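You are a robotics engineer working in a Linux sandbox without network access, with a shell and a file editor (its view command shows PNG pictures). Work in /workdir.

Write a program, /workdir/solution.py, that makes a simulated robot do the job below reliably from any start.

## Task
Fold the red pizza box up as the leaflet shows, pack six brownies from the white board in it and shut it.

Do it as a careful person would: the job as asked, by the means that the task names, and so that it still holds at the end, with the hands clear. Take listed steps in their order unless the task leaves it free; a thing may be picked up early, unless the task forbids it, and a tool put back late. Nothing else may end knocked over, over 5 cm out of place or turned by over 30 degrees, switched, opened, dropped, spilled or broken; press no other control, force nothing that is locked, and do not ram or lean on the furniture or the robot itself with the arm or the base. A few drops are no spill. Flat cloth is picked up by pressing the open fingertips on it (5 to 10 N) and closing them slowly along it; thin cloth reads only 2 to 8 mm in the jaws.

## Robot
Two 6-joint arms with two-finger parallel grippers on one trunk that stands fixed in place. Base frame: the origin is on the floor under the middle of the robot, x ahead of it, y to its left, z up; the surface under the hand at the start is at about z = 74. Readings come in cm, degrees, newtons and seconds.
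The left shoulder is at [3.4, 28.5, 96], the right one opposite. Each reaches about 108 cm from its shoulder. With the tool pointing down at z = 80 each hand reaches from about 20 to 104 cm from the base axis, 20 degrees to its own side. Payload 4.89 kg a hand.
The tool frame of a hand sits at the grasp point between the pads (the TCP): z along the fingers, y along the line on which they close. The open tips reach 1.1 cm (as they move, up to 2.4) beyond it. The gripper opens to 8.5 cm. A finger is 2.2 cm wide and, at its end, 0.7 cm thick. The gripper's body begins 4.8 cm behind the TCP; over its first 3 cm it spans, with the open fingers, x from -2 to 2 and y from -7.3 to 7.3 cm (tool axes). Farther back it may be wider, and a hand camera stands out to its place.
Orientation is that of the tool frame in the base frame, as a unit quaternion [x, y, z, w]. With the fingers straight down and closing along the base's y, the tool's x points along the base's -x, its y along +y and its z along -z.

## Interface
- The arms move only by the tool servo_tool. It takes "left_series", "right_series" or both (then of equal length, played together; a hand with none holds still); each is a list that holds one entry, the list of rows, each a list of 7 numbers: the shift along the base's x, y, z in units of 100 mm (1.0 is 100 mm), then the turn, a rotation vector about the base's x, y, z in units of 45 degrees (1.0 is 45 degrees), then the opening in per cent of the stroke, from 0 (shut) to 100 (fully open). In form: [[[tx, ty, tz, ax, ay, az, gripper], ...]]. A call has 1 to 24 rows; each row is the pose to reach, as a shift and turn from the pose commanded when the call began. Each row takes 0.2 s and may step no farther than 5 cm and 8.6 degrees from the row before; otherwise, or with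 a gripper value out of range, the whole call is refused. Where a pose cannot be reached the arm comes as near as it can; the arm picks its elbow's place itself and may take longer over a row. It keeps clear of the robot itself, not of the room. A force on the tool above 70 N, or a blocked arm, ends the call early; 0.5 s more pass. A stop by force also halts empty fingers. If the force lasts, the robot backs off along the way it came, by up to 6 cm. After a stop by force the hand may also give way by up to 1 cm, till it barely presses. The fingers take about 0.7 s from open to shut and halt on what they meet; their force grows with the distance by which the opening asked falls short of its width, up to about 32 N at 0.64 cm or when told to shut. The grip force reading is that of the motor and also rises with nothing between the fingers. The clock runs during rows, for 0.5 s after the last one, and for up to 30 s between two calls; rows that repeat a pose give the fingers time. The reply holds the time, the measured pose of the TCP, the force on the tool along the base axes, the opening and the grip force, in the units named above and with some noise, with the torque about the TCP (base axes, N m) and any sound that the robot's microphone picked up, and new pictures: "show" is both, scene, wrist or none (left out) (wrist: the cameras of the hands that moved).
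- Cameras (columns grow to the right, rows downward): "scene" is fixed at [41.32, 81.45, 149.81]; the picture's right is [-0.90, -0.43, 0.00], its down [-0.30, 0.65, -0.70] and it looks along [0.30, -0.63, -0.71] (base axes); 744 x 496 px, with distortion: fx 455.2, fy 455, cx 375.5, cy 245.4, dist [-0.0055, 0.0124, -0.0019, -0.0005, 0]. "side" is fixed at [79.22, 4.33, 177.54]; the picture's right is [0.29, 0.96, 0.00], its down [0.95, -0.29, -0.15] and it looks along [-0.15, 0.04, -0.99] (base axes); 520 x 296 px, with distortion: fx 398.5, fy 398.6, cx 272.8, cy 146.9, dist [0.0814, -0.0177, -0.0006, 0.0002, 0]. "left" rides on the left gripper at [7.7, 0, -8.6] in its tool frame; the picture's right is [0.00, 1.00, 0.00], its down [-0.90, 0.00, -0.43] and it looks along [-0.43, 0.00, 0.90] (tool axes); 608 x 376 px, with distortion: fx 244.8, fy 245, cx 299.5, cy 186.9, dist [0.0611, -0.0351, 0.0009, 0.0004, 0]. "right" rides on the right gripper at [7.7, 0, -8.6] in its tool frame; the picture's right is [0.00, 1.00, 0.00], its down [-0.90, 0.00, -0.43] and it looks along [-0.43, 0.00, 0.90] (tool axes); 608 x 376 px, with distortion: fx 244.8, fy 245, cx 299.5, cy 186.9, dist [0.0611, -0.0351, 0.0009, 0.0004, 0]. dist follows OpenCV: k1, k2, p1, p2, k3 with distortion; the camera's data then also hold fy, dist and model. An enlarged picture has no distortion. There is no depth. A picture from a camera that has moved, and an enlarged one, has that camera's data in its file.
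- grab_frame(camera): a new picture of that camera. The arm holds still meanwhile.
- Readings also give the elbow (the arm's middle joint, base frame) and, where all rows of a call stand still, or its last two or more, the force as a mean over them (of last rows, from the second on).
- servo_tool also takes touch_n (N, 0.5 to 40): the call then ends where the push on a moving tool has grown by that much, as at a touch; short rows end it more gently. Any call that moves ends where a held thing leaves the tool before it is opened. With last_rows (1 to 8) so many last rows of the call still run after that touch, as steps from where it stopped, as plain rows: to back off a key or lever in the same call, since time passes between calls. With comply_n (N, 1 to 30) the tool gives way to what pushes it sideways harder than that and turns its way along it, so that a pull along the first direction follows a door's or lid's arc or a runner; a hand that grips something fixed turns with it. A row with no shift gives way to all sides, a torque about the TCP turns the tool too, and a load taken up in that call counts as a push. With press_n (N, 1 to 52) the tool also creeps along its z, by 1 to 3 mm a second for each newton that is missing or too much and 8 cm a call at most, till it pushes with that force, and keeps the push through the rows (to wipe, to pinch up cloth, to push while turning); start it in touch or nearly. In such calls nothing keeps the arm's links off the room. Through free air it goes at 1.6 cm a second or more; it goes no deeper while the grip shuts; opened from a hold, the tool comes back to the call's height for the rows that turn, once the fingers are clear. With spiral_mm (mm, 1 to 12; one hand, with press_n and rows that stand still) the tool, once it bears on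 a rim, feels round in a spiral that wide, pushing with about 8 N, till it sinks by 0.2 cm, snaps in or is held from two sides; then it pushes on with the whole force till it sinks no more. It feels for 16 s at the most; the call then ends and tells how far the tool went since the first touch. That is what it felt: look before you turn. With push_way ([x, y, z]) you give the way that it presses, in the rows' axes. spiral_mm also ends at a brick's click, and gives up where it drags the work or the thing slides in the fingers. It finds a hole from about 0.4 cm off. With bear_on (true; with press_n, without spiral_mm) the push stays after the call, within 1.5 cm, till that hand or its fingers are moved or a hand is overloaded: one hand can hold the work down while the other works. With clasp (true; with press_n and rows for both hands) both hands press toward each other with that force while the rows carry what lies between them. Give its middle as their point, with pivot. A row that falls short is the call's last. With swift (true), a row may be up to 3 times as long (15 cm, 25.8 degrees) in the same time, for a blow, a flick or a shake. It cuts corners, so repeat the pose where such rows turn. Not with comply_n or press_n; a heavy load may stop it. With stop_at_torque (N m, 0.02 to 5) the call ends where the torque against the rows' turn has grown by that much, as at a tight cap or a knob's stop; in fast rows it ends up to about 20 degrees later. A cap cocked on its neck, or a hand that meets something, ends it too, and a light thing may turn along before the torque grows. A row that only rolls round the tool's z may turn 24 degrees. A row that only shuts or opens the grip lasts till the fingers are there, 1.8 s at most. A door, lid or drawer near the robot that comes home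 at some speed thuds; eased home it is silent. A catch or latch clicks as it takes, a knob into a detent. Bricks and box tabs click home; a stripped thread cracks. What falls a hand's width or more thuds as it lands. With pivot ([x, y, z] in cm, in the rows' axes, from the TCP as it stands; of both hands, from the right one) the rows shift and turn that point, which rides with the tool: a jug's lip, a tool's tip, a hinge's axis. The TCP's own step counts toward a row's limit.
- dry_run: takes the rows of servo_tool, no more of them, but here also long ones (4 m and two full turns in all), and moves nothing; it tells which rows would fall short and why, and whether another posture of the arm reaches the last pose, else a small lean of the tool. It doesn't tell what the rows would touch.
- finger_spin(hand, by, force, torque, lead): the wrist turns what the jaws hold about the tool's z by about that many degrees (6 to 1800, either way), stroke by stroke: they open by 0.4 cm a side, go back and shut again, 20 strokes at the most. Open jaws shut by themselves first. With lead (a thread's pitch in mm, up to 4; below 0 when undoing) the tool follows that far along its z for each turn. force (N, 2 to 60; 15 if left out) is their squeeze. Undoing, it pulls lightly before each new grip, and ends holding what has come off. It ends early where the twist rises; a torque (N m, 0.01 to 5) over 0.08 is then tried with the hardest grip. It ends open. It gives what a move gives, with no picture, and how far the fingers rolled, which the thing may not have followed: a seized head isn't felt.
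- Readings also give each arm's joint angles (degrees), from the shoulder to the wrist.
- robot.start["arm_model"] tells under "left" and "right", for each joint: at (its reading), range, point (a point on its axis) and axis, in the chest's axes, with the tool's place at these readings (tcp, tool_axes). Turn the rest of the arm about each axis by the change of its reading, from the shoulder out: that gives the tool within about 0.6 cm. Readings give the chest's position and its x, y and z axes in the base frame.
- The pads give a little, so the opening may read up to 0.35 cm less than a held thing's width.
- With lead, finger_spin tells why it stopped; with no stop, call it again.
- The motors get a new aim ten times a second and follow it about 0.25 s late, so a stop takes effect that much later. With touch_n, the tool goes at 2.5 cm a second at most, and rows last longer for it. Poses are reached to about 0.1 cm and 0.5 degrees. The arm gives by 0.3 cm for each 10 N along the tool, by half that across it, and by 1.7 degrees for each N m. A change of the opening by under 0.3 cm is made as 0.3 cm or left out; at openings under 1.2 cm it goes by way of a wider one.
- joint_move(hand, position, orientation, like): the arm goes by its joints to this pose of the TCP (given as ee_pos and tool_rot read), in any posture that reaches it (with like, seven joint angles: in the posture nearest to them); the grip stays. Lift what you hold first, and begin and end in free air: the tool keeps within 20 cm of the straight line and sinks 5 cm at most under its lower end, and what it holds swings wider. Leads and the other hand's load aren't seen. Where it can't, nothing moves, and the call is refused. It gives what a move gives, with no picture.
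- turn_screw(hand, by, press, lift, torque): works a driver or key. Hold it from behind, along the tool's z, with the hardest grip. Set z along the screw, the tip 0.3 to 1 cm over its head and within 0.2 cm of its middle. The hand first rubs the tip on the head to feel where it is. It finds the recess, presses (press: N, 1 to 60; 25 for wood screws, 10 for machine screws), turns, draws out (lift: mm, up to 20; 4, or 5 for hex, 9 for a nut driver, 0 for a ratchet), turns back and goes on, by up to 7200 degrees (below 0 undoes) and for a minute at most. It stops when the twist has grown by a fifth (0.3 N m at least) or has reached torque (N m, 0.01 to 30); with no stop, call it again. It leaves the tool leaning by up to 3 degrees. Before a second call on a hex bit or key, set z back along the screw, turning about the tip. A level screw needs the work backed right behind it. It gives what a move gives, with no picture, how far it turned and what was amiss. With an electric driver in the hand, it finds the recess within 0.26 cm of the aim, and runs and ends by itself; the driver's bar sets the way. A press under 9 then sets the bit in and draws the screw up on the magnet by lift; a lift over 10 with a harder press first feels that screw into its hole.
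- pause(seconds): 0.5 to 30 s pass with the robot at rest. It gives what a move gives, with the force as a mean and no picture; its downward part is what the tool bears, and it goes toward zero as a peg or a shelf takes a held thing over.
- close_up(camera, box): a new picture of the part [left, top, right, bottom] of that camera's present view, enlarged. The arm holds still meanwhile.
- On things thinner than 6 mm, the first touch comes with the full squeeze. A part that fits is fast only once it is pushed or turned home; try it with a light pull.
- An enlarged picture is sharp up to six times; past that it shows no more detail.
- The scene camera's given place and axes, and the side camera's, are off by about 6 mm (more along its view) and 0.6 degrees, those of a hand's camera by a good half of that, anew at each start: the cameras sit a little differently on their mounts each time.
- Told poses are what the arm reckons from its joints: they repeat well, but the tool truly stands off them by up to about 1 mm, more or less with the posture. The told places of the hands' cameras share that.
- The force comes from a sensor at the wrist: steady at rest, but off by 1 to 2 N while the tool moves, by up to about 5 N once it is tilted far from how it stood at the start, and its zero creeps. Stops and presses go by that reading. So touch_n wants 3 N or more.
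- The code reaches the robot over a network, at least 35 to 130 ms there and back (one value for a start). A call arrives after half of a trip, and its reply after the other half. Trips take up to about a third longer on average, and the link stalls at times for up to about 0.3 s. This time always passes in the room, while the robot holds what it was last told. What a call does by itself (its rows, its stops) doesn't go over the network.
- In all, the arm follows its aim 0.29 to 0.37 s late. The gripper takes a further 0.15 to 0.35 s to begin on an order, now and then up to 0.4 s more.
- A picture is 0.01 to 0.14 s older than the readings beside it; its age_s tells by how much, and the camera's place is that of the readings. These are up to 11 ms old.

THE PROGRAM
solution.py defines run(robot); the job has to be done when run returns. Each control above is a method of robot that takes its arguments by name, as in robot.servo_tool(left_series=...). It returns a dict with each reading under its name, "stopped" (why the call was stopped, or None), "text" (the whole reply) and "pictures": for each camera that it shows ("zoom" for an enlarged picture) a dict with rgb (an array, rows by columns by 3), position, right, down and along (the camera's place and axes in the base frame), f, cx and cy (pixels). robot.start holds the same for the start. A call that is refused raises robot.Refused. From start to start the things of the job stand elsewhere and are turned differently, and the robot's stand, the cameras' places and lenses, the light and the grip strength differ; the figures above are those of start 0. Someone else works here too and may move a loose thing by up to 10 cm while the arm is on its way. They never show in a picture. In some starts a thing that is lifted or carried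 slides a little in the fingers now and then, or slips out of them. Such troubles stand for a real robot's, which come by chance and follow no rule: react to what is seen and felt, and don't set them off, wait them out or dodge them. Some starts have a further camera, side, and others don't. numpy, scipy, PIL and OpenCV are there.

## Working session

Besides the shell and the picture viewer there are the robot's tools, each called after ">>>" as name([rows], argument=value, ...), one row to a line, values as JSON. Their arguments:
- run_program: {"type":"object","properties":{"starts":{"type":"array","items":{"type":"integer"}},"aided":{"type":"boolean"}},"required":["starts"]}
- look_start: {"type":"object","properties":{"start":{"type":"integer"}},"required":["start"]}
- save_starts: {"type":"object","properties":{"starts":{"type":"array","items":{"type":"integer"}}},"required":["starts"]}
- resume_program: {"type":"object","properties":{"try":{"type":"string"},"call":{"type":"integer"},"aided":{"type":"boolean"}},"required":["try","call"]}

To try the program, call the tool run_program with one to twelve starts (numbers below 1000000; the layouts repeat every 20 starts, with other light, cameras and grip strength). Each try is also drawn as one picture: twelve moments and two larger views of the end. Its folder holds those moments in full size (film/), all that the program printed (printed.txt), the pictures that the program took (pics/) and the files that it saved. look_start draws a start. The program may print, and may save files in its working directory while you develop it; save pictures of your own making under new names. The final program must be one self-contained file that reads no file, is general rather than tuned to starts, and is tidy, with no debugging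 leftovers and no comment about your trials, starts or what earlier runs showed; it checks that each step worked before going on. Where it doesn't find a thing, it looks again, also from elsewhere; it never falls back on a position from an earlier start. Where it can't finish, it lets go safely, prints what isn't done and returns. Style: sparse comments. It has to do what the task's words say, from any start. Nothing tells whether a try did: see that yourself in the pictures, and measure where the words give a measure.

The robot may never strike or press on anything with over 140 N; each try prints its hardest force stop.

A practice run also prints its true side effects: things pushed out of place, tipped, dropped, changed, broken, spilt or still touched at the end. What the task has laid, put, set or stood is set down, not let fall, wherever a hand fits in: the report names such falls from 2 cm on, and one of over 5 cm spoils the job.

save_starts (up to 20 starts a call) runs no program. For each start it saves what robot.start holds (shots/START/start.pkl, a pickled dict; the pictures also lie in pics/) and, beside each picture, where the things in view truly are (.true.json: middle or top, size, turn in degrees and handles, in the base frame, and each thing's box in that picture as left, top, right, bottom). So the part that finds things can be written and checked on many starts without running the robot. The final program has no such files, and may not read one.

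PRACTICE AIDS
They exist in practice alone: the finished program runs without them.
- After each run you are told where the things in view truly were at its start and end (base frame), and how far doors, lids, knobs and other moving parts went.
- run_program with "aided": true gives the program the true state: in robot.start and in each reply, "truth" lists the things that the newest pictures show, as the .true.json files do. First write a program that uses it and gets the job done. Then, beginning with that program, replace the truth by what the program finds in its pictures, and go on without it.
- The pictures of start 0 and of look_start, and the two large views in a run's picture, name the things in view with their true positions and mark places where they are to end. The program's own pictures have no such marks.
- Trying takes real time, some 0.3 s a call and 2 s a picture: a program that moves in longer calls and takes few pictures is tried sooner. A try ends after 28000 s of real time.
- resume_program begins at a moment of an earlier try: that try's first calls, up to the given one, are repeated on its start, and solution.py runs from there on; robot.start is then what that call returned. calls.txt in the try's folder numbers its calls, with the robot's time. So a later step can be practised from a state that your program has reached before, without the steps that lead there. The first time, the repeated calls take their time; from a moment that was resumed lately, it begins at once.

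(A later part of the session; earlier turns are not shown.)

>>> run_program(starts=[0,13,20,33,18,14,11,1,2,8,12,7], aided=true)

```text
start 0: the program ran to its end; ended at 646 s after 405 calls; force stops 0; side effects: none; picture: runs/041_start0/film.png
truly, at the start (base frame, cm): red pizza box middle [67.1, 21.3, 74.1], turned -17.0 degrees; brownie middle [74.1, -17.9, 76.2], turned 95.0 degrees; red pizza box inside top [67.2, 21.5, 74.3], turned -17.0 degrees; brownie middle [66.2, -19.2, 76.2], turned 105.0 degrees; brownie middle [72.7, -10.0, 76.2], turned 103.0 degrees; brownie middle [58.3, -20.6, 76.2], turned 94.0 degrees; brownie middle [64.8, -11.4, 76.2], turned 102.0 degrees; brownie middle [56.9, -12.7, 76.2], turned 97.0 degrees; red pizza box left side middle [55.6, 24.9, 74.1], turned to 0.0 degrees (shut 90.0, open 0.0); red pizza box left front ear middle [51.9, 12.7, 74.2], turned to 0.0 degrees (shut 90.0, open 0.0); red pizza box front wall middle [63.5, 9.3, 74.2], turned to 0.0 degrees (shut 90.0, open 0.0); red pizza box wall top middle [62.7, 6.7, 74.2], turned to -0.0 degrees (shut 90.0, open 0.0); red pizza box inner wall middle [61.9, 4.1, 74.2], turned to -0.0 degrees (shut 90.0, open 0.0); red pizza box left back ear middle [59.3, 36.8, 74.1], turned to 0.0 degrees (shut 90.0, open 0.0); white board middle [65.5, -15.3, 74.5], turned -80.0 degrees; red pizza box back wall middle [70.8, 33.4, 74.2], turned to 0.3 degrees (shut 90.0, open 0.0)
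truly, at the end (base frame, cm): red pizza box middle [62.2, 9.7, 74.1], turned -1.0 degrees; brownie middle [67.3, 13.5, 75.5], turned 89.0 degrees; red pizza box inside top [62.3, 9.9, 74.3], turned -1.0 degrees; brownie middle [60.8, 13.6, 75.5], turned 90.0 degrees; brownie middle [72.7, -10.0, 76.2], turned 102.0 degrees; brownie middle [58.3, -20.6, 76.2], turned 94.0 degrees; brownie middle [74.1, -17.9, 76.2], turned 95.0 degrees; brownie middle [66.2, -19.2, 76.2], turned 104.0 degrees; red pizza box lid middle [62.5, 29.6, 84.8], turned to 12.7 degrees (shut 90.0, open 0.0); red pizza box left lid wing middle [52.3, 28.7, 86.0], turned to 59.0 degrees (shut 90.0, open 0.0); red pizza box lid flap middle [62.6, 33.8, 93.3], turned to 100.3 degrees (shut 90.0, open 0.0); red pizza box left back ear middle [55.4, 19.6, 76.6], turned to 91.9 degrees (shut 90.0, open 0.0); red pizza box left side middle [52.6, 9.9, 76.6], turned to 89.5 degrees (shut 90.0, open 0.0); red pizza box back wall middle [62.4, 21.8, 75.7], turned to 39.1 degrees (shut 90.0, open 0.0); red pizza box right back ear middle [69.3, 19.5, 76.6], turned to 90.3 degrees (shut 90.0, open 0.0); red pizza box wall top middle [62.1, -0.1, 78.9], turned to 92.5 degrees (shut 90.0, open 0.0)
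truly, parts that move: red pizza box left side turns from 90 (shut) to 0 (open) degrees: 0 at the start, 0 to 131.4 on the way, 89.5 at the end; red pizza box left front ear turns from 90 (shut) to 0 (open) degrees: 0 at the start, 0 to 136.1 on the way, 89.6 at the end; red pizza box front wall turns from 90 (shut) to 0 (open) degrees: 0 at the start, 0 to 90.8 on the way, 89.4 at the end; red pizza box wall top turns from 90 (shut) to 0 (open) degrees: -0 at the start, -0.3 to 94.5 on the way, 92.5 at the end; red pizza box inner wall turns from 90 (shut) to 0 (open) degrees: -0 at the start, -0 to 124.2 on the way, 86.6 at the end; red pizza box left back ear turns from 90 (shut) to 0 (open) degrees: 0 at the start, 0 to 161.2 on the way, 91.9 at the end; red pizza box back wall turns from 90 (shut) to 0 (open) degrees: 0.3 at the start, -0.6 to 39.2 on the way, 39.1 at the end; skinning box right clip turns from 0 (shut) to 90 (open) degrees: 0 at the start, 0 to 0 on the way, 0 at the end
Stopped: only 2 brownies are in the box. Not done: packing six brownies, shutting the lid.

start 13: the program ran to its end; ended at 561 s after 376 calls; force stops 0; side effects: brownie was let fall 2 cm into its place; picture: runs/041_start13/film.png
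truly, at the start (base frame, cm): red pizza box middle [52.8, 15.4, 74.2], turned -17.0 degrees; brownie middle [45.3, -19.2, 76.2], turned 75.0 degrees; red pizza box inside top [52.9, 15.5, 74.3], turned -17.0 degrees; brownie middle [59.2, -30.5, 76.2], turned 73.0 degrees; brownie middle [43.6, -27.0, 76.2], turned 72.0 degrees; brownie middle [51.4, -28.7, 76.2], turned 82.0 degrees; brownie middle [53.1, -20.9, 76.2], turned 79.0 degrees; brownie middle [60.9, -22.7, 76.2], turned 80.0 degrees; leaflet middle [79.6, 7.1, 87.3], turned -93.0 degrees; red pizza box right side middle [64.4, 11.9, 74.2], turned to -0.0 degrees (shut 90.0, open 0.0); red pizza box right front ear middle [60.7, -0.3, 74.2], turned to -0.0 degrees (shut 90.0, open 0.0); red pizza box front wall middle [49.2, 3.3, 74.2], turned to 0.0 degrees (shut 90.0, open 0.0); red pizza box right back ear middle [67.9, 23.9, 74.2], turned to -0.0 degrees (shut 90.0, open 0.0); red pizza box wall top middle [48.4, 0.7, 74.2], turned to -0.0 degrees (shut 90.0, open 0.0); red pizza box inner wall middle [47.6, -1.9, 74.2], turned to -0.0 degrees (shut 90.0, open 0.0); red pizza box back wall middle [56.4, 27.4, 74.2], turned to 0.2 degrees (shut 90.0, open 0.0)
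truly, at the end (base frame, cm): red pizza box middle [47.3, 1.5, 74.1], turned 0.0 degrees; brownie middle [52.7, 5.2, 75.5], turned 91.0 degrees; red pizza box inside top [47.3, 1.7, 74.3], turned 0.0 degrees; brownie middle [59.2, -30.5, 76.2], turned 73.0 degrees; brownie middle [43.6, -27.0, 76.2], turned 72.0 degrees; brownie middle [51.4, -28.7, 76.2], turned 82.0 degrees; brownie middle [53.1, -19.5, 76.2], turned 94.0 degrees; brownie middle [60.9, -22.7, 76.2], turned 80.0 degrees; red pizza box lid flap middle [47.3, 25.8, 93.1], turned to 99.7 degrees (shut 90.0, open 0.0); red pizza box wall top middle [47.3, -8.3, 78.9], turned to 92.3 degrees (shut 90.0, open 0.0); white board middle [52.2, -24.8, 74.5], turned -103.0 degrees; red pizza box right front ear middle [54.0, -8.3, 76.6], turned to 89.6 degrees (shut 90.0, open 0.0); red pizza box front wall middle [47.3, -8.6, 76.6], turned to 89.4 degrees (shut 90.0, open 0.0); red pizza box inner wall middle [47.3, -7.9, 76.6], turned to 86.9 degrees (shut 90.0, open 0.0); red pizza box left front ear middle [40.5, -8.3, 76.6], turned to 89.6 degrees (shut 90.0, open 0.0); red pizza box right side middle [56.9, 1.5, 76.6], turned to 89.4 degrees (shut 90.0, open 0.0)
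truly, parts that move: red pizza box right side turns from 90 (shut) to 0 (open) degrees: -0 at the start, -0 to 131.4 on the way, 89.4 at the end; red pizza box right front ear turns from 90 (shut) to 0 (open) degrees: -0 at the start, -0 to 136.8 on the way, 89.6 at the end; red pizza box front wall turns from 90 (shut) to 0 (open) degrees: 0 at the start, 0 to 92.9 on the way, 89.4 at the end; red pizza box right back ear turns from 90 (shut) to 0 (open) degrees: -0 at the start, -0 to 161.7 on the way, 92 at the end; red pizza box wall top turns from 90 (shut) to 0 (open) degrees: -0 at the start, -2.1 to 94.2 on the way, 92.3 at the end; red pizza box inner wall turns from 90 (shut) to 0 (open) degrees: -0 at the start, -0 to 123.9 on the way, 86.9 at the end; red pizza box back wall turns from 90 (shut) to 0 (open) degrees: 0.2 at the start, -0.2 to 38.9 on the way, 38.9 at the end; skinning box front clip turns from 0 (shut) to 90 (open) degrees: 0 at the start, 0 to 0 on the way, 0 at the end
brownie: the brownie is not in the hand
brownie: the brownie is not in the hand
brownie: the brownie is not in the hand
brownie: the brownie is not in the hand
brownie: the brownie is not in the hand
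brownie: the brownie is not in the hand
brownie: the brownie is not in the hand
brownie: the brownie is not in the hand
brownie: the brownie is not in the hand
brownie: the brownie is not in the hand
brownie: the brownie is not in the hand
brownie: the brownie is not in the hand
brownie: the brownie is not in the hand
brownie: the brownie is not in the hand
Stopped: only 1 brownies are in the box. Not done: packing six brownies, shutting the lid.

start 20: the program ran to its end; ended at 611 s after 384 calls; force stops 0; side effects: none; picture: runs/041_start20/film.png
truly, at the start (base frame, cm): red pizza box middle [67.1, 21.4, 74.1], turned -17.0 degrees; brownie middle [74.1, -17.9, 76.2], turned 96.0 degrees; red pizza box inside top [67.2, 21.5, 74.3], turned -17.0 degrees; brownie middle [66.2, -19.2, 76.2], turned 105.0 degrees; brownie middle [72.7, -10.0, 76.2], turned 103.0 degrees; brownie middle [58.3, -20.5, 76.2], turned 95.0 degrees; brownie middle [64.8, -11.3, 76.2], turned 102.0 degrees; brownie middle [57.0, -12.7, 76.2], turned 98.0 degrees; red pizza box back wall middle [70.8, 33.4, 74.2], turned to 0.3 degrees (shut 90.0, open 0.0); red pizza box left side middle [55.6, 24.9, 74.1], turned to 0.0 degrees (shut 90.0, open 0.0); red pizza box right side middle [78.7, 17.9, 74.1], turned to -0.0 degrees (shut 90.0, open 0.0); skinning box front clip middle [67.0, -35.1, 74.6], turned to 0.0 degrees (shut 0.0, open 90.0); red pizza box left back ear middle [59.2, 36.9, 74.1], turned to 0.0 degrees (shut 90.0, open 0.0); red pizza box right back ear middle [82.3, 29.9, 74.1], turned to -0.0 degrees (shut 90.0, open 0.0); skinning box lid middle [67.0, -42.5, 75.7], turned -180.0 degrees; red pizza box front wall middle [63.5,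 9.3, 74.2], turned to 0.0 degrees (shut 90.0, open 0.0)
truly, at the end (base frame, cm): red pizza box middle [62.0, 10.6, 74.1], turned 0.0 degrees; brownie middle [66.8, 14.5, 76.5], turned 90.0 degrees; red pizza box inside top [62.0, 10.8, 74.3], turned 0.0 degrees; brownie middle [61.9, 14.3, 75.5], turned 90.0 degrees; brownie middle [56.2, 14.5, 75.5], turned 90.0 degrees; brownie middle [58.3, -20.5, 76.2], turned 95.0 degrees; brownie middle [72.7, -10.0, 76.2], turned 103.0 degrees; brownie middle [73.8, -17.4, 76.2], turned 103.0 degrees; red pizza box lid flap middle [62.1, 34.9, 93.1], turned to 100.1 degrees (shut 90.0, open 0.0); white board middle [65.5, -15.3, 74.5], turned -80.0 degrees; red pizza box right front ear middle [68.8, 0.8, 76.6], turned to 89.6 degrees (shut 90.0, open 0.0); red pizza box wall top middle [62.0, 0.8, 78.9], turned to 92.3 degrees (shut 90.0, open 0.0); skinning box front clip middle [67.0, -35.1, 74.6], turned to 0.0 degrees (shut 0.0, open 90.0); red pizza box front wall middle [62.0, 0.4, 76.6], turned to 89.4 degrees (shut 90.0, open 0.0); red pizza box inner wall middle [62.0, 1.2, 76.6], turned to 86.9 degrees (shut 90.0, open 0.0); red pizza box lid middle [62.1, 30.6, 84.7], turned to 12.1 degrees (shut 90.0, open 0.0)
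truly, parts that move: red pizza box back wall turns from 90 (shut) to 0 (open) degrees: 0.3 at the start, -0.3 to 39 on the way, 38.9 at the end; red pizza box left side turns from 90 (shut) to 0 (open) degrees: 0 at the start, 0 to 132.2 on the way, 89.4 at the end; red pizza box right side turns from 90 (shut) to 0 (open) degrees: -0 at the start, -0 to 131.1 on the way, 89.4 at the end; skinning box front clip turns from 0 (shut) to 90 (open) degrees: 0 at the start, 0 to 0 on the way, 0 at the end; red pizza box left back ear turns from 90 (shut) to 0 (open) degrees: 0 at the start, -0.1 to 159.7 on the way, 91.1 at the end; red pizza box right back ear turns from 90 (shut) to 0 (open) degrees: -0 at the start, -0 to 158.4 on the way, 91.5 at the end; red pizza box front wall turns from 90 (shut) to 0 (open) degrees: 0 at the start, -0.1 to 91.6 on the way, 89.4 at the end; skinning box left clip turns from 0 (shut) to 90 (open) degrees: 0 at the start, 0 to 0 on the way, 0 at the end
inner: the edge slipped off the finger
brownie: the brownie is not in the hand
brownie: the brownie is not in the hand
brownie: the brownie is not in the hand
brownie: the brownie is not in the hand
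brownie: the brownie is not in the hand
brownie: the brownie is not in the hand
Stopped: only 2 brownies are in the box. Not done: packing six brownies, shutting the lid.

start 33: the program ran to its end; ended at 41 s after 33 calls; force stops 1, the hardest at 70 N; side effects: none; picture: runs/041_start33/film.png
truly, at the start (base frame, cm): red pizza box middle [52.8, 15.4, 74.2], turned -17.0 degrees; brownie middle [45.3, -19.1, 76.2], turned 75.0 degrees; red pizza box inside top [52.8, 15.5, 74.3], turned -17.0 degrees; brownie middle [59.2, -30.5, 76.2], turned 73.0 degrees; brownie middle [43.6, -26.9, 76.2], turned 72.0 degrees; brownie middle [51.4, -28.7, 76.2], turned 82.0 degrees; brownie middle [53.1, -20.9, 76.2], turned 79.0 degrees; brownie middle [60.9, -22.7, 76.2], turned 80.0 degrees; skinning box front clip middle [52.0, -40.1, 74.6], turned to 0.0 degrees (shut 0.0, open 90.0); skinning box lid middle [52.0, -47.5, 75.7], turned -180.0 degrees; skinning box right clip middle [41.7, -47.5, 74.6], turned to 0.0 degrees (shut 0.0, open 90.0); skinning box left clip middle [62.4, -47.5, 74.6], turned to 0.0 degrees (shut 0.0, open 90.0); skinning box back clip middle [52.0, -54.8, 74.6], turned to 0.0 degrees (shut 0.0, open 90.0); white board middle [52.3, -24.8, 74.5], turned -103.0 degrees; leaflet middle [79.6, 7.1, 87.3], turned -93.0 degrees; red pizza box right side middle [64.4, 11.9, 74.2], turned to -0.0 degrees (shut 90.0, open 0.0)
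truly, at the end (base frame, cm): red pizza box middle [52.8, 15.2, 74.1], turned -17.0 degrees; brownie middle [45.3, -19.1, 76.2], turned 75.0 degrees; red pizza box inside top [52.9, 15.4, 74.3], turned -17.0 degrees; brownie middle [59.2, -30.5, 76.2], turned 73.0 degrees; brownie middle [43.6, -26.9, 76.2], turned 72.0 degrees; brownie middle [51.4, -28.7, 76.2], turned 82.0 degrees; brownie middle [53.1, -20.9, 76.2], turned 79.0 degrees; brownie middle [60.9, -22.7, 76.2], turned 80.0 degrees; yellow t-shirt middle [81.1, 44.6, 77.0], its own corners (two of the hem, then the upper outer ends) [[84.2, 46.0, 74.8], [81.6, 46.5, 74.1], [74.0, 53.0, 74.1], [84.1, 34.6, 74.1]], the middle of its top edge [76.3, 42.9, 74.2], 21% lying open; red pizza box right lid wing middle [70.8, 35.8, 74.3], turned to -0.3 degrees (shut 90.0, open 0.0); red pizza box front wall middle [49.1, 3.2, 74.2], turned to 0.6 degrees (shut 90.0, open 0.0); red pizza box wall top middle [48.3, 0.6, 74.2], turned to -0.0 degrees (shut 90.0, open 0.0); red pizza box left side middle [41.3, 18.8, 74.2], turned to 0.3 degrees (shut 90.0, open 0.0); red pizza box right side middle [64.3, 11.7, 74.2], turned to 0.2 degrees (shut 90.0, open 0.0); red pizza box lid flap middle [63.6, 49.8, 74.4], turned to -0.0 degrees (shut 90.0, open 0.0); red pizza box inner wall middle [47.5, -1.9, 74.2], turned to -0.0 degrees (shut 90.0, open 0.0)
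truly, parts that move: skinning box front clip turns from 0 (shut) to 90 (open) degrees: 0 at the start, 0 to 0 on the way, 0 at the end; skinning box right clip turns from 0 (shut) to 90 (open) degrees: 0 at the start, 0 to 0 on the way, 0 at the end; skinning box left clip turns from 0 (shut) to 90 (open) degrees: 0 at the start, 0 to 0 on the way, 0 at the end; skinning box back clip turns from 0 (shut) to 90 (open) degrees: 0 at the start, 0 to 0 on the way, 0 at the end; red pizza box right side turns from 90 (shut) to 0 (open) degrees: -0 at the start, -0 to 0.2 on the way, 0.2 at the end; red pizza box right front ear turns from 90 (shut) to 0 (open) degrees: -0 at the start, -0 to 0.1 on the way, 0.1 at the end; red pizza box right back ear turns from 90 (shut) to 0 (open) degrees: -0 at the start, -0 to -0 on the way, -0 at the end; red pizza box left back ear turns from 90 (shut) to 0 (open) degrees: 0 at the start, 0 to 0 on the way, 0 at the end
Stopped: stopped in row 7 (right hand): the force on the tool passed its limit at 70 N (the readings are from after the stop); the commanded pose is now the measured one. Not done: side walls, ears, front wall, inner wall and tabs, wings and flap of the lid, back wall, packing six brownies, shutting the lid.

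start 18: the program ran to its end; ended at 543 s after 348 calls; force stops 0; side effects: none; picture: runs/041_start18/film.png
truly, at the start (base frame, cm): red pizza box middle [48.3, 31.7, 74.1], turned -7.0 degrees; brownie middle [46.2, -1.1, 76.2], turned -178.0 degrees; red pizza box inside top [48.3, 31.9, 74.3], turned -7.0 degrees; brownie middle [47.9, -17.0, 76.2], turned -179.0 degrees; brownie middle [47.1, -9.1, 76.2], turned -169.0 degrees; brownie middle [39.1, -9.9, 76.2], turned -172.0 degrees; brownie middle [38.3, -2.0, 76.2], turned -171.0 degrees; brownie middle [40.0, -17.9, 76.2], turned -176.0 degrees; leaflet middle [74.7, 23.6, 87.3], turned -90.0 degrees; red pizza box right side middle [60.3, 30.3, 74.1], turned to 0.0 degrees (shut 90.0, open 0.0); tea towel middle [75.5, -17.1, 76.0], its own corners [[76.9, -31.7, 74.1], [81.7, -18.0, 74.1], [70.2, -5.9, 74.1], [70.5, -16.1, 76.4]], 21% lying open; red pizza box right back ear middle [61.7, 42.8, 74.1], turned to 0.0 degrees (shut 90.0, open 0.0); red pizza box right front ear middle [58.8, 17.7, 74.1], turned to -0.0 degrees (shut 90.0, open 0.0); skinning box left clip middle [57.3, -32.5, 74.6], turned to 0.0 degrees (shut 0.0, open 90.0); second window handle middle [92.9, 40.6, 122.7], turned to 0.0 degrees (shut 0.0, open 90.0); yellow t-shirt middle [75.4, 59.7, 77.1], its own corners (two of the hem, then the upper outer ends) [[78.6, 60.8, 74.9], [76.0, 61.5, 74.1], [69.6, 68.3, 74.1], [78.1, 49.7, 74.2]], the middle of its top edge [71.0, 58.0, 74.2], 21% lying open
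truly, at the end (base frame, cm): red pizza box middle [46.1, 18.6, 74.1], turned 0.0 degrees; brownie middle [45.9, -1.1, 76.2], turned -174.0 degrees; red pizza box inside top [46.1, 18.8, 74.3], turned 0.0 degrees; brownie middle [47.9, -17.0, 76.2], turned -179.0 degrees; brownie middle [47.1, -9.1, 76.2], turned -169.0 degrees; brownie middle [39.1, -9.9, 76.2], turned -172.0 degrees; brownie middle [38.3, -2.0, 76.2], turned -171.0 degrees; brownie middle [40.0, -17.9, 76.2], turned -176.0 degrees; red pizza box wall top middle [46.2, 8.8, 78.9], turned to 92.2 degrees (shut 90.0, open 0.0); red pizza box lid flap middle [46.0, 42.6, 93.3], turned to 100.1 degrees (shut 90.0, open 0.0); red pizza box front wall middle [46.2, 8.5, 76.6], turned to 89.4 degrees (shut 90.0, open 0.0); red pizza box inner wall middle [46.2, 9.2, 76.6], turned to 86.9 degrees (shut 90.0, open 0.0); red pizza box left front ear middle [39.4, 8.8, 76.6], turned to 89.6 degrees (shut 90.0, open 0.0); red pizza box right front ear middle [52.9, 8.8, 76.6], turned to 89.6 degrees (shut 90.0, open 0.0); white board middle [43.1, -9.5, 74.5], turned 6.0 degrees; red pizza box left side middle [36.4, 18.6, 76.6], turned to 89.4 degrees (shut 90.0, open 0.0)
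truly, parts that move: red pizza box right side turns from 90 (shut) to 0 (open) degrees: 0 at the start, 0 to 131.7 on the way, 89.4 at the end; red pizza box right back ear turns from 90 (shut) to 0 (open) degrees: 0 at the start, 0 to 158.7 on the way, 90.5 at the end; red pizza box right front ear turns from 90 (shut) to 0 (open) degrees: -0 at the start, -0 to 135.4 on the way, 89.6 at the end; skinning box left clip turns from 0 (shut) to 90 (open) degrees: 0 at the start, 0 to 0 on the way, 0 at the end; second window handle turns from 0 (shut) to 90 (open) degrees: 0 at the start, 0 to 0 on the way, 0 at the end; skinning box front clip turns from 0 (shut) to 90 (open) degrees: 0 at the start, 0 to 0 on the way, 0 at the end; red pizza box front wall turns from 90 (shut) to 0 (open) degrees: -0 at the start, -0 to 91.6 on the way, 89.4 at the end; red pizza box left side turns from 90 (shut) to 0 (open) degrees: 0 at the start, 0 to 131.1 on the way, 89.4 at the end
brownie: the brownie is not in the hand
brownie: stopped in row 2 (right hand): the held thing left the tool; the commanded pose is now the measured one
brownie: the brownie is not in the hand
brownie: stopped in row 2 (right hand): the held thing left the tool; the commanded pose is now the measured one
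brownie: the brownie is not in the hand
brownie: the brownie is not in the hand
brownie: the brownie is not in the hand
brownie: the brownie is not in the hand
brownie: the brownie is not in the hand
brownie: the brownie is not in the hand
brownie: the brownie is not in the hand
brownie: the brownie is not in the hand
brownie: the brownie is not in the hand
brownie: the brownie is not in the hand
Stopped: only 0 brownies are in the box. Not done: packing six brownies, shutting the lid.

start 14: the program ran to its end; ended at 323 s after 192 calls; force stops 0; side effects: none; picture: runs/041_start14/film.png
truly, at the start (base frame, cm): red pizza box middle [46.1, 23.0, 74.1], turned 10.0 degrees; brownie middle [42.5, -22.5, 76.2], turned -1.0 degrees; red pizza box inside top [46.1, 23.1, 74.3], turned 10.0 degrees; brownie middle [50.5, -22.1, 76.2], turned 6.0 degrees; brownie middle [41.7, -6.5, 76.2], turned -2.0 degrees; brownie middle [50.1, -14.1, 76.2], turned 5.0 degrees; brownie middle [42.1, -14.5, 76.2], turned 8.0 degrees; brownie middle [49.7, -6.1, 76.2], turned 1.0 degrees; leaflet middle [74.4, 18.4, 87.3], turned -90.0 degrees; red pizza box right side middle [58.0, 25.1, 74.1], turned to 0.0 degrees (shut 90.0, open 0.0); skinning box front clip middle [47.0, -30.1, 74.6], turned to 0.0 degrees (shut 0.0, open 90.0); skinning box left clip middle [57.3, -37.5, 74.6], turned to 0.0 degrees (shut 0.0, open 90.0); skinning box lid middle [47.0, -37.5, 75.7], turned -180.0 degrees; red pizza box right front ear middle [60.2, 12.5, 74.1], turned to -0.0 degrees (shut 90.0, open 0.0); red pizza box right back ear middle [55.8, 37.4, 74.1], turned to 0.0 degrees (shut 90.0, open 0.0); white board middle [46.1, -14.3, 74.5], turned -177.0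 degrees
truly, at the end (base frame, cm): red pizza box middle [44.7, 25.7, 74.1], turned -1.0 degrees; brownie middle [42.5, -22.5, 76.2], turned -1.0 degrees; red pizza box inside top [44.7, 25.9, 74.3], turned -1.0 degrees; brownie middle [50.5, -22.1, 76.2], turned 6.0 degrees; brownie middle [41.7, -6.5, 76.2], turned -2.0 degrees; brownie middle [50.1, -14.1, 76.2], turned 5.0 degrees; brownie middle [42.1, -14.5, 76.2], turned 8.0 degrees; brownie middle [49.7, -6.1, 76.2], turned 1.0 degrees; red pizza box inner wall middle [44.5, 13.4, 80.8], turned to 42.4 degrees (shut 90.0, open 0.0); red pizza box wall top middle [44.5, 12.5, 78.3], turned to 19.2 degrees (shut 90.0, open 0.0); red pizza box front wall middle [44.5, 14.1, 76.1], turned to 52.3 degrees (shut 90.0, open 0.0); red pizza box left front ear middle [37.1, 15.4, 77.2], turned to 77.3 degrees (shut 90.0, open 0.0); red pizza box right front ear middle [52.0, 15.2, 77.2], turned to 76.9 degrees (shut 90.0, open 0.0); red pizza box left back ear middle [37.2, 35.7, 77.1], turned to 89.7 degrees (shut 90.0, open 0.0); red pizza box right back ear middle [52.4, 35.4, 77.1], turned to 91.2 degrees (shut 90.0, open 0.0); red pizza box back wall middle [44.8, 38.3, 74.2], turned to 0.1 degrees (shut 90.0, open 0.0)
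truly, parts that move: red pizza box right side turns from 90 (shut) to 0 (open) degrees: 0 at the start, 0 to 131 on the way, 76 at the end; skinning box front clip turns from 0 (shut) to 90 (open) degrees: 0 at the start, 0 to 0 on the way, 0 at the end; skinning box left clip turns from 0 (shut) to 90 (open) degrees: 0 at the start, 0 to 0 on the way, 0 at the end; red pizza box right front ear turns from 90 (shut) to 0 (open) degrees: -0 at the start, -0 to 135.3 on the way, 76.9 at the end; red pizza box right back ear turns from 90 (shut) to 0 (open) degrees: 0 at the start, 0 to 160.7 on the way, 91.2 at the end; red pizza box back wall turns from 90 (shut) to 0 (open) degrees: -0 at the start, -0.3 to 0.4 on the way, 0.1 at the end; red pizza box left side turns from 90 (shut) to 0 (open) degrees: 0 at the start, 0 to 131.8 on the way, 76.5 at the end; red pizza box left back ear turns from 90 (shut) to 0 (open) degrees: 0 at the start, 0 to 158.4 on the way, 89.7 at the end
inner wall: the two walls did not come together
inner wall: the two walls did not come together
Stopped: the tabs did not click home. Not done: inner wall and tabs, wings and flap of the lid, back wall, packing six brownies, shutting the lid.

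start 11: the program ran to its end; ended at 319 s after 190 calls; force stops 0; side effects: none; picture: runs/041_start11/film.png
truly, at the start (base frame, cm): red pizza box middle [62.8, 26.2, 74.1], turned -5.0 degrees; brownie middle [57.7, -6.5, 76.2], turned 89.0 degrees; red pizza box inside top [62.8, 26.4, 74.3], turned -5.0 degrees; brownie middle [57.7, -14.5, 76.2], turned 86.0 degrees; brownie middle [65.7, -6.5, 76.2], turned 93.0 degrees; brownie middle [65.7, -14.5, 76.2], turned 96.0 degrees; brownie middle [73.7, -14.4, 76.2], turned 87.0 degrees; brownie middle [73.7, -6.4, 76.2], turned 94.0 degrees; skinning box front clip middle [67.0, -30.1, 74.6], turned to 0.0 degrees (shut 0.0, open 90.0); skinning box right clip middle [56.7, -37.5, 74.6], turned to 0.0 degrees (shut 0.0, open 90.0); skinning box lid middle [67.0, -37.5, 75.7], turned -180.0 degrees; red pizza box left front ear middle [49.8, 14.4, 74.1], turned to -0.0 degrees (shut 90.0, open 0.0); red pizza box left side middle [50.8, 27.1, 74.1], turned to 0.0 degrees (shut 90.0, open 0.0); skinning box back clip middle [67.0, -44.8, 74.6], turned to 0.0 degrees (shut 0.0, open 90.0); red pizza box front wall middle [61.8, 13.6, 74.1], turned to -0.0 degrees (shut 90.0, open 0.0); red pizza box wall top middle [61.6, 10.9, 74.1], turned to -0.0 degrees (shut 90.0, open 0.0)
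truly, at the end (base frame, cm): red pizza box middle [59.3, 23.8, 74.1], turned -4.0 degrees; brownie middle [57.7, -6.5, 76.2], turned 89.0 degrees; red pizza box inside top [59.3, 24.0, 74.3], turned -4.0 degrees; brownie middle [57.7, -14.5, 76.2], turned 86.0 degrees; brownie middle [65.7, -6.5, 76.2], turned 93.0 degrees; brownie middle [65.7, -14.5, 76.2], turned 96.0 degrees; brownie middle [73.7, -14.4, 76.2], turned 87.0 degrees; brownie middle [73.7, -6.4, 76.2], turned 94.0 degrees; red pizza box inner wall middle [58.4, 11.2, 80.8], turned to 48.8 degrees (shut 90.0, open 0.0); red pizza box wall top middle [58.3, 10.6, 78.2], turned to 8.9 degrees (shut 90.0, open 0.0); red pizza box front wall middle [58.4, 12.2, 76.1], turned to 52.0 degrees (shut 90.0, open 0.0); red pizza box right front ear middle [66.0, 12.8, 77.2], turned to 76.5 degrees (shut 90.0, open 0.0); red pizza box left front ear middle [51.2, 14.0, 77.1], turned to 78.1 degrees (shut 90.0, open 0.0); red pizza box right back ear middle [67.6, 33.0, 77.1], turned to 90.4 degrees (shut 90.0, open 0.0); red pizza box left back ear middle [52.5, 34.2, 77.1], turned to 90.3 degrees (shut 90.0, open 0.0); red pizza box back wall middle [60.2, 36.4, 74.2], turned to 0.0 degrees (shut 90.0, open 0.0)
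truly, parts that move: skinning box front clip turns from 0 (shut) to 90 (open) degrees: 0 at the start, 0 to 0 on the way, 0 at the end; skinning box right clip turns from 0 (shut) to 90 (open) degrees: 0 at the start, 0 to 0 on the way, 0 at the end; red pizza box left front ear turns from 90 (shut) to 0 (open) degrees: -0 at the start, -0 to 137 on the way, 78.1 at the end; red pizza box left side turns from 90 (shut) to 0 (open) degrees: 0 at the start, 0 to 134 on the way, 77.8 at the end; skinning box back clip turns from 0 (shut) to 90 (open) degrees: 0 at the start, 0 to 0 on the way, 0 at the end; red pizza box front wall turns from 90 (shut) to 0 (open) degrees: -0 at the start, -0 to 92.9 on the way, 52 at the end; red pizza box wall top turns from 90 (shut) to 0 (open) degrees: -0 at the start, -0.9 to 26.1 on the way, 8.9 at the end; red pizza box left back ear turns from 90 (shut) to 0 (open) degrees: 0 at the start, -0.1 to 159.2 on the way, 90.3 at the end
inner wall: test abort
inner wall: the two walls did not come together
Stopped: the tabs did not click home. Not done: inner wall and tabs, wings and flap of the lid, back wall, packing six brownies, shutting the lid.

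start 1: the program ran to its end; ended at 572 s after 357 calls; force stops 0; side effects: none; picture: runs/041_start1/film.png
truly, at the start (base frame, cm): red pizza box middle [56.5, 30.4, 74.1], turned -3.0 degrees; brownie middle [69.3, -5.4, 76.2], turned 85.0 degrees; red pizza box inside top [56.5, 30.6, 74.3], turned -3.0 degrees; brownie middle [53.5, -3.2, 76.2], turned 80.0 degrees; brownie middle [52.4, -11.1, 76.2], turned 77.0 degrees; brownie middle [68.2, -13.3, 76.2], turned 78.0 degrees; brownie middle [60.3, -12.2, 76.2], turned 87.0 degrees; brownie middle [61.4, -4.3, 76.2], turned 84.0 degrees; leaflet middle [85.3, 25.2, 87.3], turned -95.0 degrees; skinning box front clip middle [57.0, -25.1, 74.6], turned to 0.0 degrees (shut 0.0, open 90.0); white board middle [60.9, -8.3, 74.5], turned -98.0 degrees; red pizza box right back ear middle [69.2, 42.2, 74.1], turned to 0.0 degrees (shut 90.0, open 0.0); red pizza box right side middle [68.6, 29.7, 74.1], turned to 0.0 degrees (shut 90.0, open 0.0); skinning box lid middle [57.0, -32.5, 75.7], turned -180.0 degrees; red pizza box back wall middle [57.2, 43.0, 74.1], turned to -0.0 degrees (shut 90.0, open 0.0); skinning box right clip middle [46.7, -32.5, 74.6], turned to 0.0 degrees (shut 0.0, open 90.0)
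truly, at the end (base frame, cm): red pizza box middle [52.4, 17.1, 74.1], turned 0.0 degrees; brownie middle [57.2, 21.1, 75.5], turned 91.0 degrees; red pizza box inside top [52.4, 17.3, 74.3], turned 0.0 degrees; brownie middle [58.6, -5.5, 76.2], turned 84.0 degrees; brownie middle [52.4, -11.1, 76.2], turned 77.0 degrees; brownie middle [68.2, -13.3, 76.2], turned 78.0 degrees; brownie middle [60.3, -12.2, 76.2], turned 87.0 degrees; brownie middle [69.3, -5.4, 76.2], turned 85.0 degrees; red pizza box lid flap middle [52.3, 41.2, 93.3], turned to 99.9 degrees (shut 90.0, open 0.0); white board middle [60.9, -8.3, 74.5], turned -98.0 degrees; red pizza box wall top middle [52.5, 7.3, 78.9], turned to 92.3 degrees (shut 90.0, open 0.0); red pizza box right front ear middle [59.3, 7.3, 76.6], turned to 89.6 degrees (shut 90.0, open 0.0); red pizza box front wall middle [52.5, 7.0, 76.6], turned to 89.4 degrees (shut 90.0, open 0.0); red pizza box inner wall middle [52.5, 7.7, 76.6], turned to 86.9 degrees (shut 90.0, open 0.0); red pizza box left front ear middle [45.8, 7.3, 76.6], turned to 89.6 degrees (shut 90.0, open 0.0); skinning box front clip middle [57.0, -25.1, 74.6], turned to 0.0 degrees (shut 0.0, open 90.0)
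truly, parts that move: skinning box front clip turns from 0 (shut) to 90 (open) degrees: 0 at the start, 0 to 0 on the way, 0 at the end; red pizza box right back ear turns from 90 (shut) to 0 (open) degrees: 0 at the start, 0 to 159.6 on the way, 91.2 at the end; red pizza box right side turns from 90 (shut) to 0 (open) degrees: 0 at the start, 0 to 131 on the way, 89.4 at the end; red pizza box back wall turns from 90 (shut) to 0 (open) degrees: -0 at the start, -0.2 to 39.3 on the way, 39.2 at the end; skinning box right clip turns from 0 (shut) to 90 (open) degrees: 0 at the start, 0 to 0 on the way, 0 at the end; second window handle turns from 0 (shut) to 90 (open) degrees: 0 at the start, 0 to 0 on the way, 0 at the end; red pizza box left side turns from 90 (shut) to 0 (open) degrees: 0 at the start, 0 to 131.4 on the way, 89.4 at the end; red pizza box left front ear turns from 90 (shut) to 0 (open) degrees: -0 at the start, -0 to 136.8 on the way, 89.6 at the end
brownie: the brownie is not in the hand
brownie: the brownie is not in the hand
brownie: the brownie is not in the hand
brownie: the brownie is not in the hand
brownie: the brownie is not in the hand
brownie: the brownie is not in the hand
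brownie: the brownie is not in the hand
brownie: the brownie is not in the hand
brownie: the brownie is not in the hand
brownie: the brownie is not in the hand
brownie: the brownie is not in the hand
brownie: the brownie is not in the hand
brownie: the brownie is not in the hand
brownie: the brownie is not in the hand
Stopped: only 1 brownies are in the box. Not done: packing six brownies, shutting the lid.

start 2: the program ran to its end; ended at 335 s after 200 calls; force stops 0; side effects: none; picture: runs/041_start2/film.png
truly, at the start (base frame, cm): red pizza box middle [52.2, 15.8, 74.1], turned 0.0 degrees; brownie middle [44.0, -25.3, 76.2], turned -82.0 degrees; red pizza box inside top [52.2, 16.0, 74.3], turned 0.0 degrees; brownie middle [51.2, -16.6, 76.2], turned -80.0 degrees; brownie middle [43.3, -17.3, 76.2], turned -89.0 degrees; brownie middle [52.0, -24.6, 76.2], turned -83.0 degrees; brownie middle [59.9, -23.9, 76.2], turned -87.0 degrees; brownie middle [59.2, -15.9, 76.2], turned -90.0 degrees; red pizza box right side middle [64.3, 15.8, 74.1], turned to 0.0 degrees (shut 90.0, open 0.0); red pizza box front wall middle [52.2, 3.3, 74.1], turned to -0.0 degrees (shut 90.0, open 0.0); red pizza box wall top middle [52.2, 0.5, 74.1], turned to -0.0 degrees (shut 90.0, open 0.0); red pizza box left side middle [40.2, 15.8, 74.1], turned to 0.0 degrees (shut 90.0, open 0.0); red pizza box back wall middle [52.2, 28.4, 74.1], turned to -0.0 degrees (shut 90.0, open 0.0); red pizza box right front ear middle [64.3, 3.1, 74.1], turned to -0.0 degrees (shut 90.0, open 0.0); red pizza box inner wall middle [52.2, -2.2, 74.1], turned to 0.0 degrees (shut 90.0, open 0.0); red pizza box right back ear middle [64.3, 28.4, 74.1], turned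 to 0.0 degrees (shut 90.0, open 0.0)
truly, at the end (base frame, cm): red pizza box middle [43.6, 14.5, 74.2], turned 1.0 degrees; brownie middle [44.0, -25.3, 76.2], turned -82.0 degrees; red pizza box inside top [43.6, 14.6, 74.3], turned 1.0 degrees; brownie middle [51.2, -16.6, 76.2], turned -80.0 degrees; brownie middle [43.3, -17.3, 76.2], turned -89.0 degrees; brownie middle [52.0, -24.6, 76.2], turned -83.0 degrees; brownie middle [59.9, -23.9, 76.2], turned -87.0 degrees; brownie middle [59.2, -15.9, 76.2], turned -90.0 degrees; red pizza box inner wall middle [43.8, 2.1, 80.7], turned to 48.2 degrees (shut 90.0, open 0.0); red pizza box wall top middle [43.8, 1.2, 78.3], turned to 14.9 degrees (shut 90.0, open 0.0); red pizza box front wall middle [43.8, 2.8, 76.1], turned to 51.9 degrees (shut 90.0, open 0.0); red pizza box right front ear middle [51.3, 4.1, 77.2], turned to 76.8 degrees (shut 90.0, open 0.0); red pizza box left front ear middle [36.4, 3.8, 77.1], turned to 77.2 degrees (shut 90.0, open 0.0); red pizza box right back ear middle [51.0, 24.4, 77.1], turned to 91.3 degrees (shut 90.0, open 0.0); red pizza box left back ear middle [35.8, 24.1, 77.1], turned to 90.7 degrees (shut 90.0, open 0.0); red pizza box back wall middle [43.3, 27.0, 74.2], turned to -0.0 degrees (shut 90.0, open 0.0)
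truly, parts that move: red pizza box right side turns from 90 (shut) to 0 (open) degrees: 0 at the start, 0 to 131 on the way, 76.1 at the end; red pizza box front wall turns from 90 (shut) to 0 (open) degrees: -0 at the start, -0.1 to 93.6 on the way, 51.9 at the end; red pizza box wall top turns from 90 (shut) to 0 (open) degrees: -0 at the start, -1.9 to 34.7 on the way, 14.9 at the end; red pizza box left side turns from 90 (shut) to 0 (open) degrees: 0 at the start, 0 to 131.9 on the way, 76.6 at the end; red pizza box back wall turns from 90 (shut) to 0 (open) degrees: -0 at the start, -0.1 to 0.5 on the way, -0 at the end; red pizza box right front ear turns from 90 (shut) to 0 (open) degrees: -0 at the start, -0.1 to 138.6 on the way, 76.8 at the end; red pizza box inner wall turns from 90 (shut) to 0 (open) degrees: 0 at the start, 0 to 125.6 on the way, 48.2 at the end; red pizza box right back ear turns from 90 (shut) to 0 (open) degrees: 0 at the start, 0 to 161.1 on the way, 91.3 at the end
near wall: the edge slipped off the finger
inner wall: the two walls did not come together
inner wall: the two walls did not come together
Stopped: the tabs did not click home. Not done: inner wall and tabs, wings and flap of the lid, back wall, packing six brownies, shutting the lid.

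start 8: the program ran to its end; ended at 578 s after 377 calls; force stops 0; side effects: brownie was let fall 3 cm into its place; picture: runs/041_start8/film.png
truly, at the start (base frame, cm): red pizza box middle [53.1, 24.5, 74.1], turned 7.0 degrees; brownie middle [45.6, -5.9, 76.2], turned 78.0 degrees; red pizza box inside top [53.1, 24.7, 74.3], turned 7.0 degrees; brownie middle [60.0, -16.7, 76.2], turned 76.0 degrees; brownie middle [52.1, -15.2, 76.2], turned 85.0 degrees; brownie middle [44.2, -13.8, 76.2], turned 75.0 degrees; brownie middle [61.4, -8.8, 76.2], turned 83.0 degrees; brownie middle [53.5, -7.4, 76.2], turned 82.0 degrees; leaflet middle [79.5, 18.9, 87.3], turned -93.0 degrees; red pizza box right side middle [65.1, 26.1, 74.1], turned to 0.0 degrees (shut 90.0, open 0.0); red pizza box right back ear middle [63.5, 38.5, 74.1], turned to 0.0 degrees (shut 90.0, open 0.0); red pizza box right front ear middle [66.7, 13.4, 74.1], turned to -0.0 degrees (shut 90.0, open 0.0); red pizza box back wall middle [51.5, 37.0, 74.1], turned to -0.0 degrees (shut 90.0, open 0.0); red pizza box front wall middle [54.7, 12.0, 74.1], turned to -0.0 degrees (shut 90.0, open 0.0); skinning box left clip middle [62.3, -37.5, 74.6], turned to 0.0 degrees (shut 0.0, open 90.0); red pizza box wall top middle [55.1, 9.3, 74.1], turned to -0.0 degrees (shut 90.0, open 0.0)
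truly, at the end (base frame, cm): red pizza box middle [47.8, 14.2, 74.1], turned 0.0 degrees; brownie middle [53.4, 18.0, 75.5], turned 89.0 degrees; red pizza box inside top [47.8, 14.4, 74.3], turned 0.0 degrees; brownie middle [46.2, 18.2, 75.5], turned 90.0 degrees; brownie middle [52.1, -15.2, 76.2], turned 85.0 degrees; brownie middle [44.2, -13.8, 76.2], turned 75.0 degrees; brownie middle [61.4, -8.8, 76.2], turned 83.0 degrees; brownie middle [60.0, -16.7, 76.2], turned 76.0 degrees; red pizza box lid middle [47.6, 34.2, 84.7], turned to 12.6 degrees (shut 90.0, open 0.0); red pizza box left lid wing middle [37.5, 33.0, 86.0], turned to 58.4 degrees (shut 90.0, open 0.0); red pizza box left back ear middle [40.7, 24.0, 76.6], turned to 90.1 degrees (shut 90.0, open 0.0); red pizza box lid flap middle [47.6, 38.5, 93.2], turned to 99.8 degrees (shut 90.0, open 0.0); red pizza box left side middle [38.1, 14.1, 76.6], turned to 89.4 degrees (shut 90.0, open 0.0); red pizza box back wall middle [47.7, 26.3, 75.7], turned to 38.8 degrees (shut 90.0, open 0.0); red pizza box right back ear middle [54.7, 24.0, 76.6], turned to 91.4 degrees (shut 90.0, open 0.0); red pizza box wall top middle [47.8, 4.4, 78.9], turned to 92.2 degrees (shut 90.0, open 0.0)
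truly, parts that move: red pizza box right side turns from 90 (shut) to 0 (open) degrees: 0 at the start, 0 to 130.5 on the way, 89.4 at the end; red pizza box right back ear turns from 90 (shut) to 0 (open) degrees: 0 at the start, 0 to 160.4 on the way, 91.4 at the end; red pizza box right front ear turns from 90 (shut) to 0 (open) degrees: -0 at the start, -0 to 136.2 on the way, 89.6 at the end; red pizza box back wall turns from 90 (shut) to 0 (open) degrees: -0 at the start, -0.3 to 39 on the way, 38.8 at the end; red pizza box front wall turns from 90 (shut) to 0 (open) degrees: -0 at the start, -0 to 92.2 on the way, 89.4 at the end; skinning box left clip turns from 0 (shut) to 90 (open) degrees: 0 at the start, 0 to 0 on the way, 0 at the end; red pizza box wall top turns from 90 (shut) to 0 (open) degrees: -0 at the start, -0.7 to 94.1 on the way, 92.2 at the end; skinning box front clip turns from 0 (shut) to 90 (open) degrees: 0 at the start, 0 to 0 on the way, 0 at the end
brownie: the brownie is not in the hand
Stopped: only 2 brownies are in the box. Not done: packing six brownies, shutting the lid.

start 12: the program ran to its end; ended at 552 s after 360 calls; force stops 0; side effects: none; picture: runs/041_start12/film.png
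truly, at the start (base frame, cm): red pizza box middle [58.8, 14.0, 74.1], turned -11.0 degrees; brownie middle [56.1, -23.2, 76.2], turned 79.0 degrees; red pizza box inside top [58.8, 14.2, 74.3], turned -11.0 degrees; brownie middle [64.8, -16.1, 76.2], turned 86.0 degrees; brownie middle [64.0, -24.0, 76.2], turned 89.0 degrees; brownie middle [56.9, -15.3, 76.2], turned 82.0 degrees; brownie middle [72.0, -24.8, 76.2], turned 80.0 degrees; brownie middle [72.8, -16.8, 76.2], turned 87.0 degrees; red pizza box right side middle [70.7, 11.8, 74.1], turned to 0.0 degrees (shut 90.0, open 0.0); skinning box front clip middle [62.0, -35.1, 74.6], turned to 0.0 degrees (shut 0.0, open 90.0); red pizza box right back ear middle [73.0, 24.1, 74.1], turned to 0.0 degrees (shut 90.0, open 0.0); red pizza box back wall middle [61.1, 26.4, 74.1], turned to -0.0 degrees (shut 90.0, open 0.0); white board middle [64.4, -20.0, 74.5], turned -96.0 degrees; skinning box right clip middle [51.7, -42.5, 74.6], turned to 0.0 degrees (shut 0.0, open 90.0); skinning box lid middle [62.0, -42.5, 75.7], turned -180.0 degrees; leaflet middle [90.3, 16.0, 87.3], turned -97.0 degrees
truly, at the end (base frame, cm): red pizza box middle [57.2, 4.8, 74.1], turned 0.0 degrees; brownie middle [62.0, 8.7, 75.5], turned 90.0 degrees; red pizza box inside top [57.2, 4.9, 74.3], turned 0.0 degrees; brownie middle [55.7, 8.7, 76.5], turned 90.0 degrees; brownie middle [51.1, 8.7, 75.5], turned 90.0 degrees; brownie middle [72.8, -16.8, 76.2], turned 87.0 degrees; brownie middle [72.0, -24.8, 76.2], turned 80.0 degrees; brownie middle [64.0, -24.1, 76.2], turned 88.0 degrees; red pizza box lid flap middle [57.3, 29.0, 93.2], turned to 99.6 degrees (shut 90.0, open 0.0); white board middle [64.4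, -20.0, 74.5], turned -96.0 degrees; skinning box front clip middle [62.0, -35.1, 74.6], turned to 0.0 degrees (shut 0.0, open 90.0); red pizza box wall top middle [57.1, -5.1, 78.9], turned to 92.6 degrees (shut 90.0, open 0.0); red pizza box right front ear middle [63.9, -5.1, 76.6], turned to 89.6 degrees (shut 90.0, open 0.0); red pizza box front wall middle [57.1, -5.4, 76.6], turned to 89.4 degrees (shut 90.0, open 0.0); skinning box lid middle [62.0, -42.5, 75.7], turned -180.0 degrees; red pizza box inner wall middle [57.1, -4.7, 76.6], turned to 86.6 degrees (shut 90.0, open 0.0)
truly, parts that move: red pizza box right side turns from 90 (shut) to 0 (open) degrees: 0 at the start, 0 to 130.2 on the way, 89.5 at the end; skinning box front clip turns from 0 (shut) to 90 (open) degrees: 0 at the start, 0 to 0 on the way, 0 at the end; red pizza box right back ear turns from 90 (shut) to 0 (open) degrees: 0 at the start, 0 to 159.2 on the way, 90.6 at the end; red pizza box back wall turns from 90 (shut) to 0 (open) degrees: -0 at the start, -0.2 to 39 on the way, 38.9 at the end; skinning box right clip turns from 0 (shut) to 90 (open) degrees: 0 at the start, 0 to 0 on the way, 0 at the end; red pizza box left back ear turns from 90 (shut) to 0 (open) degrees: 0 at the start, 0 to 159.2 on the way, 90.6 at the end; red pizza box left side turns from 90 (shut) to 0 (open) degrees: 0 at the start, 0 to 132.9 on the way, 89.5 at the end; red pizza box left lid wing turns from 90 (shut) to 0 (open) degrees: 0 at the start, 0 to 115.1 on the way, 60.6 at the end
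brownie: the brownie is not in the hand
brownie: the brownie is not in the hand
brownie: stopped in row 2 (right hand): the held thing left the tool; the commanded pose is now the measured one
brownie: the brownie is not in the hand
brownie: the brownie is not in the hand
brownie: the brownie is not in the hand
brownie: the brownie is not in the hand
brownie: stopped in row 2 (right hand): the held thing left the tool; the commanded pose is now the measured one
brownie: the brownie is not in the hand
Stopped: only 3 brownies are in the box. Not done: packing six brownies, shutting the lid.

start 7: the program ran to its end; ended at 599 s after 364 calls; force stops 0; side effects: brownie was let fall 3 cm into its place; picture: runs/041_start7/film.png
truly, at the start (base frame, cm): red pizza box middle [56.3, 22.0, 74.1], turned 31.0 degrees; brownie middle [61.0, -23.2, 76.2], turned 89.0 degrees; red pizza box inside top [56.2, 22.1, 74.3], turned 31.0 degrees; brownie middle [68.9, -24.1, 76.2], turned 80.0 degrees; brownie middle [53.9, -14.4, 76.2], turned 82.0 degrees; brownie middle [61.8, -15.3, 76.2], turned 86.0 degrees; brownie middle [53.0, -22.4, 76.2], turned 79.0 degrees; brownie middle [69.8, -16.1, 76.2], turned 87.0 degrees; skinning box left clip middle [67.3, -37.5, 74.6], turned to 0.0 degrees (shut 0.0, open 90.0); skinning box lid middle [57.0, -37.5, 75.7], turned -180.0 degrees; skinning box front clip middle [57.0, -30.1, 74.6], turned to 0.0 degrees (shut 0.0, open 90.0); red pizza box front wall middle [62.7, 11.1, 74.1], turned to -0.0 degrees (shut 90.0, open 0.0); red pizza box wall top middle [64.1, 8.8, 74.1], turned to -0.0 degrees (shut 90.0, open 0.0); skinning box back clip middle [57.0, -44.8, 74.6], turned to 0.0 degrees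 (shut 0.0, open 90.0); red pizza box inner wall middle [65.4, 6.5, 74.1], turned to 0.0 degrees (shut 90.0, open 0.0); leaflet middle [85.2, 17.7, 87.3], turned -88.0 degrees
truly, at the end (base frame, cm): red pizza box middle [52.1, 5.7, 74.1], turned -1.0 degrees; brownie middle [57.8, 9.2, 75.5], turned 85.0 degrees; red pizza box inside top [52.1, 5.9, 74.3], turned -1.0 degrees; brownie middle [52.5, 9.9, 75.5], turned 88.0 degrees; brownie middle [69.8, -16.1, 76.2], turned 87.0 degrees; brownie middle [61.8, -15.3, 76.2], turned 86.0 degrees; brownie middle [68.9, -24.1, 76.2], turned 80.0 degrees; brownie middle [60.9, -22.3, 76.2], turned 88.0 degrees; red pizza box lid flap middle [52.5, 29.9, 93.1], turned to 100.1 degrees (shut 90.0, open 0.0); white board middle [61.4, -19.2, 74.5], turned -96.0 degrees; skinning box front clip middle [57.0, -30.1, 74.6], turned to 0.0 degrees (shut 0.0, open 90.0); skinning box lid middle [57.0, -37.5, 75.7], turned -180.0 degrees; red pizza box right front ear middle [58.6, -4.3, 76.6], turned to 89.6 degrees (shut 90.0, open 0.0); red pizza box wall top middle [51.9, -4.2, 78.9], turned to 92.5 degrees (shut 90.0, open 0.0); skinning box left clip middle [67.3, -37.5, 74.6], turned to 0.0 degrees (shut 0.0, open 90.0); red pizza box front wall middle [51.9, -4.5, 76.6], turned to 89.4 degrees (shut 90.0, open 0.0)
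truly, parts that move: skinning box left clip turns from 0 (shut) to 90 (open) degrees: 0 at the start, 0 to 0 on the way, 0 at the end; skinning box front clip turns from 0 (shut) to 90 (open) degrees: 0 at the start, 0 to 0 on the way, 0 at the end; red pizza box front wall turns from 90 (shut) to 0 (open) degrees: -0 at the start, -0.1 to 92.3 on the way, 89.4 at the end; red pizza box wall top turns from 90 (shut) to 0 (open) degrees: -0 at the start, -0.6 to 94.5 on the way, 92.5 at the end; skinning box back clip turns from 0 (shut) to 90 (open) degrees: 0 at the start, 0 to 0 on the way, 0 at the end; red pizza box inner wall turns from 90 (shut) to 0 (open) degrees: 0 at the start, 0 to 124.9 on the way, 86.7 at the end; red pizza box left back ear turns from 90 (shut) to 0 (open) degrees: 0 at the start, 0 to 157.2 on the way, 90 at the end; red pizza box back wall turns from 90 (shut) to 0 (open) degrees: -0 at the start, -0.2 to 39 on the way, 39 at the end
near wall: the edge slipped off the finger
brownie: the brownie is not in the hand
brownie: the brownie is not in the hand
brownie: the brownie is not in the hand
brownie: the brownie is not in the hand
brownie: stopped in row 2 (right hand): the held thing left the tool; the commanded pose is now the measured one
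brownie: the brownie is not in the hand
brownie: the brownie is not in the hand
brownie: the brownie is not in the hand
brownie: the brownie is not in the hand
brownie: the brownie is not in the hand
brownie: the brownie is not in the hand
brownie: the brownie is not in the hand
brownie: the brownie is not in the hand
brownie: the brownie is not in the hand
Stopped: only 2 brownies are in the box. Not done: packing six brownies, shutting the lid.
```

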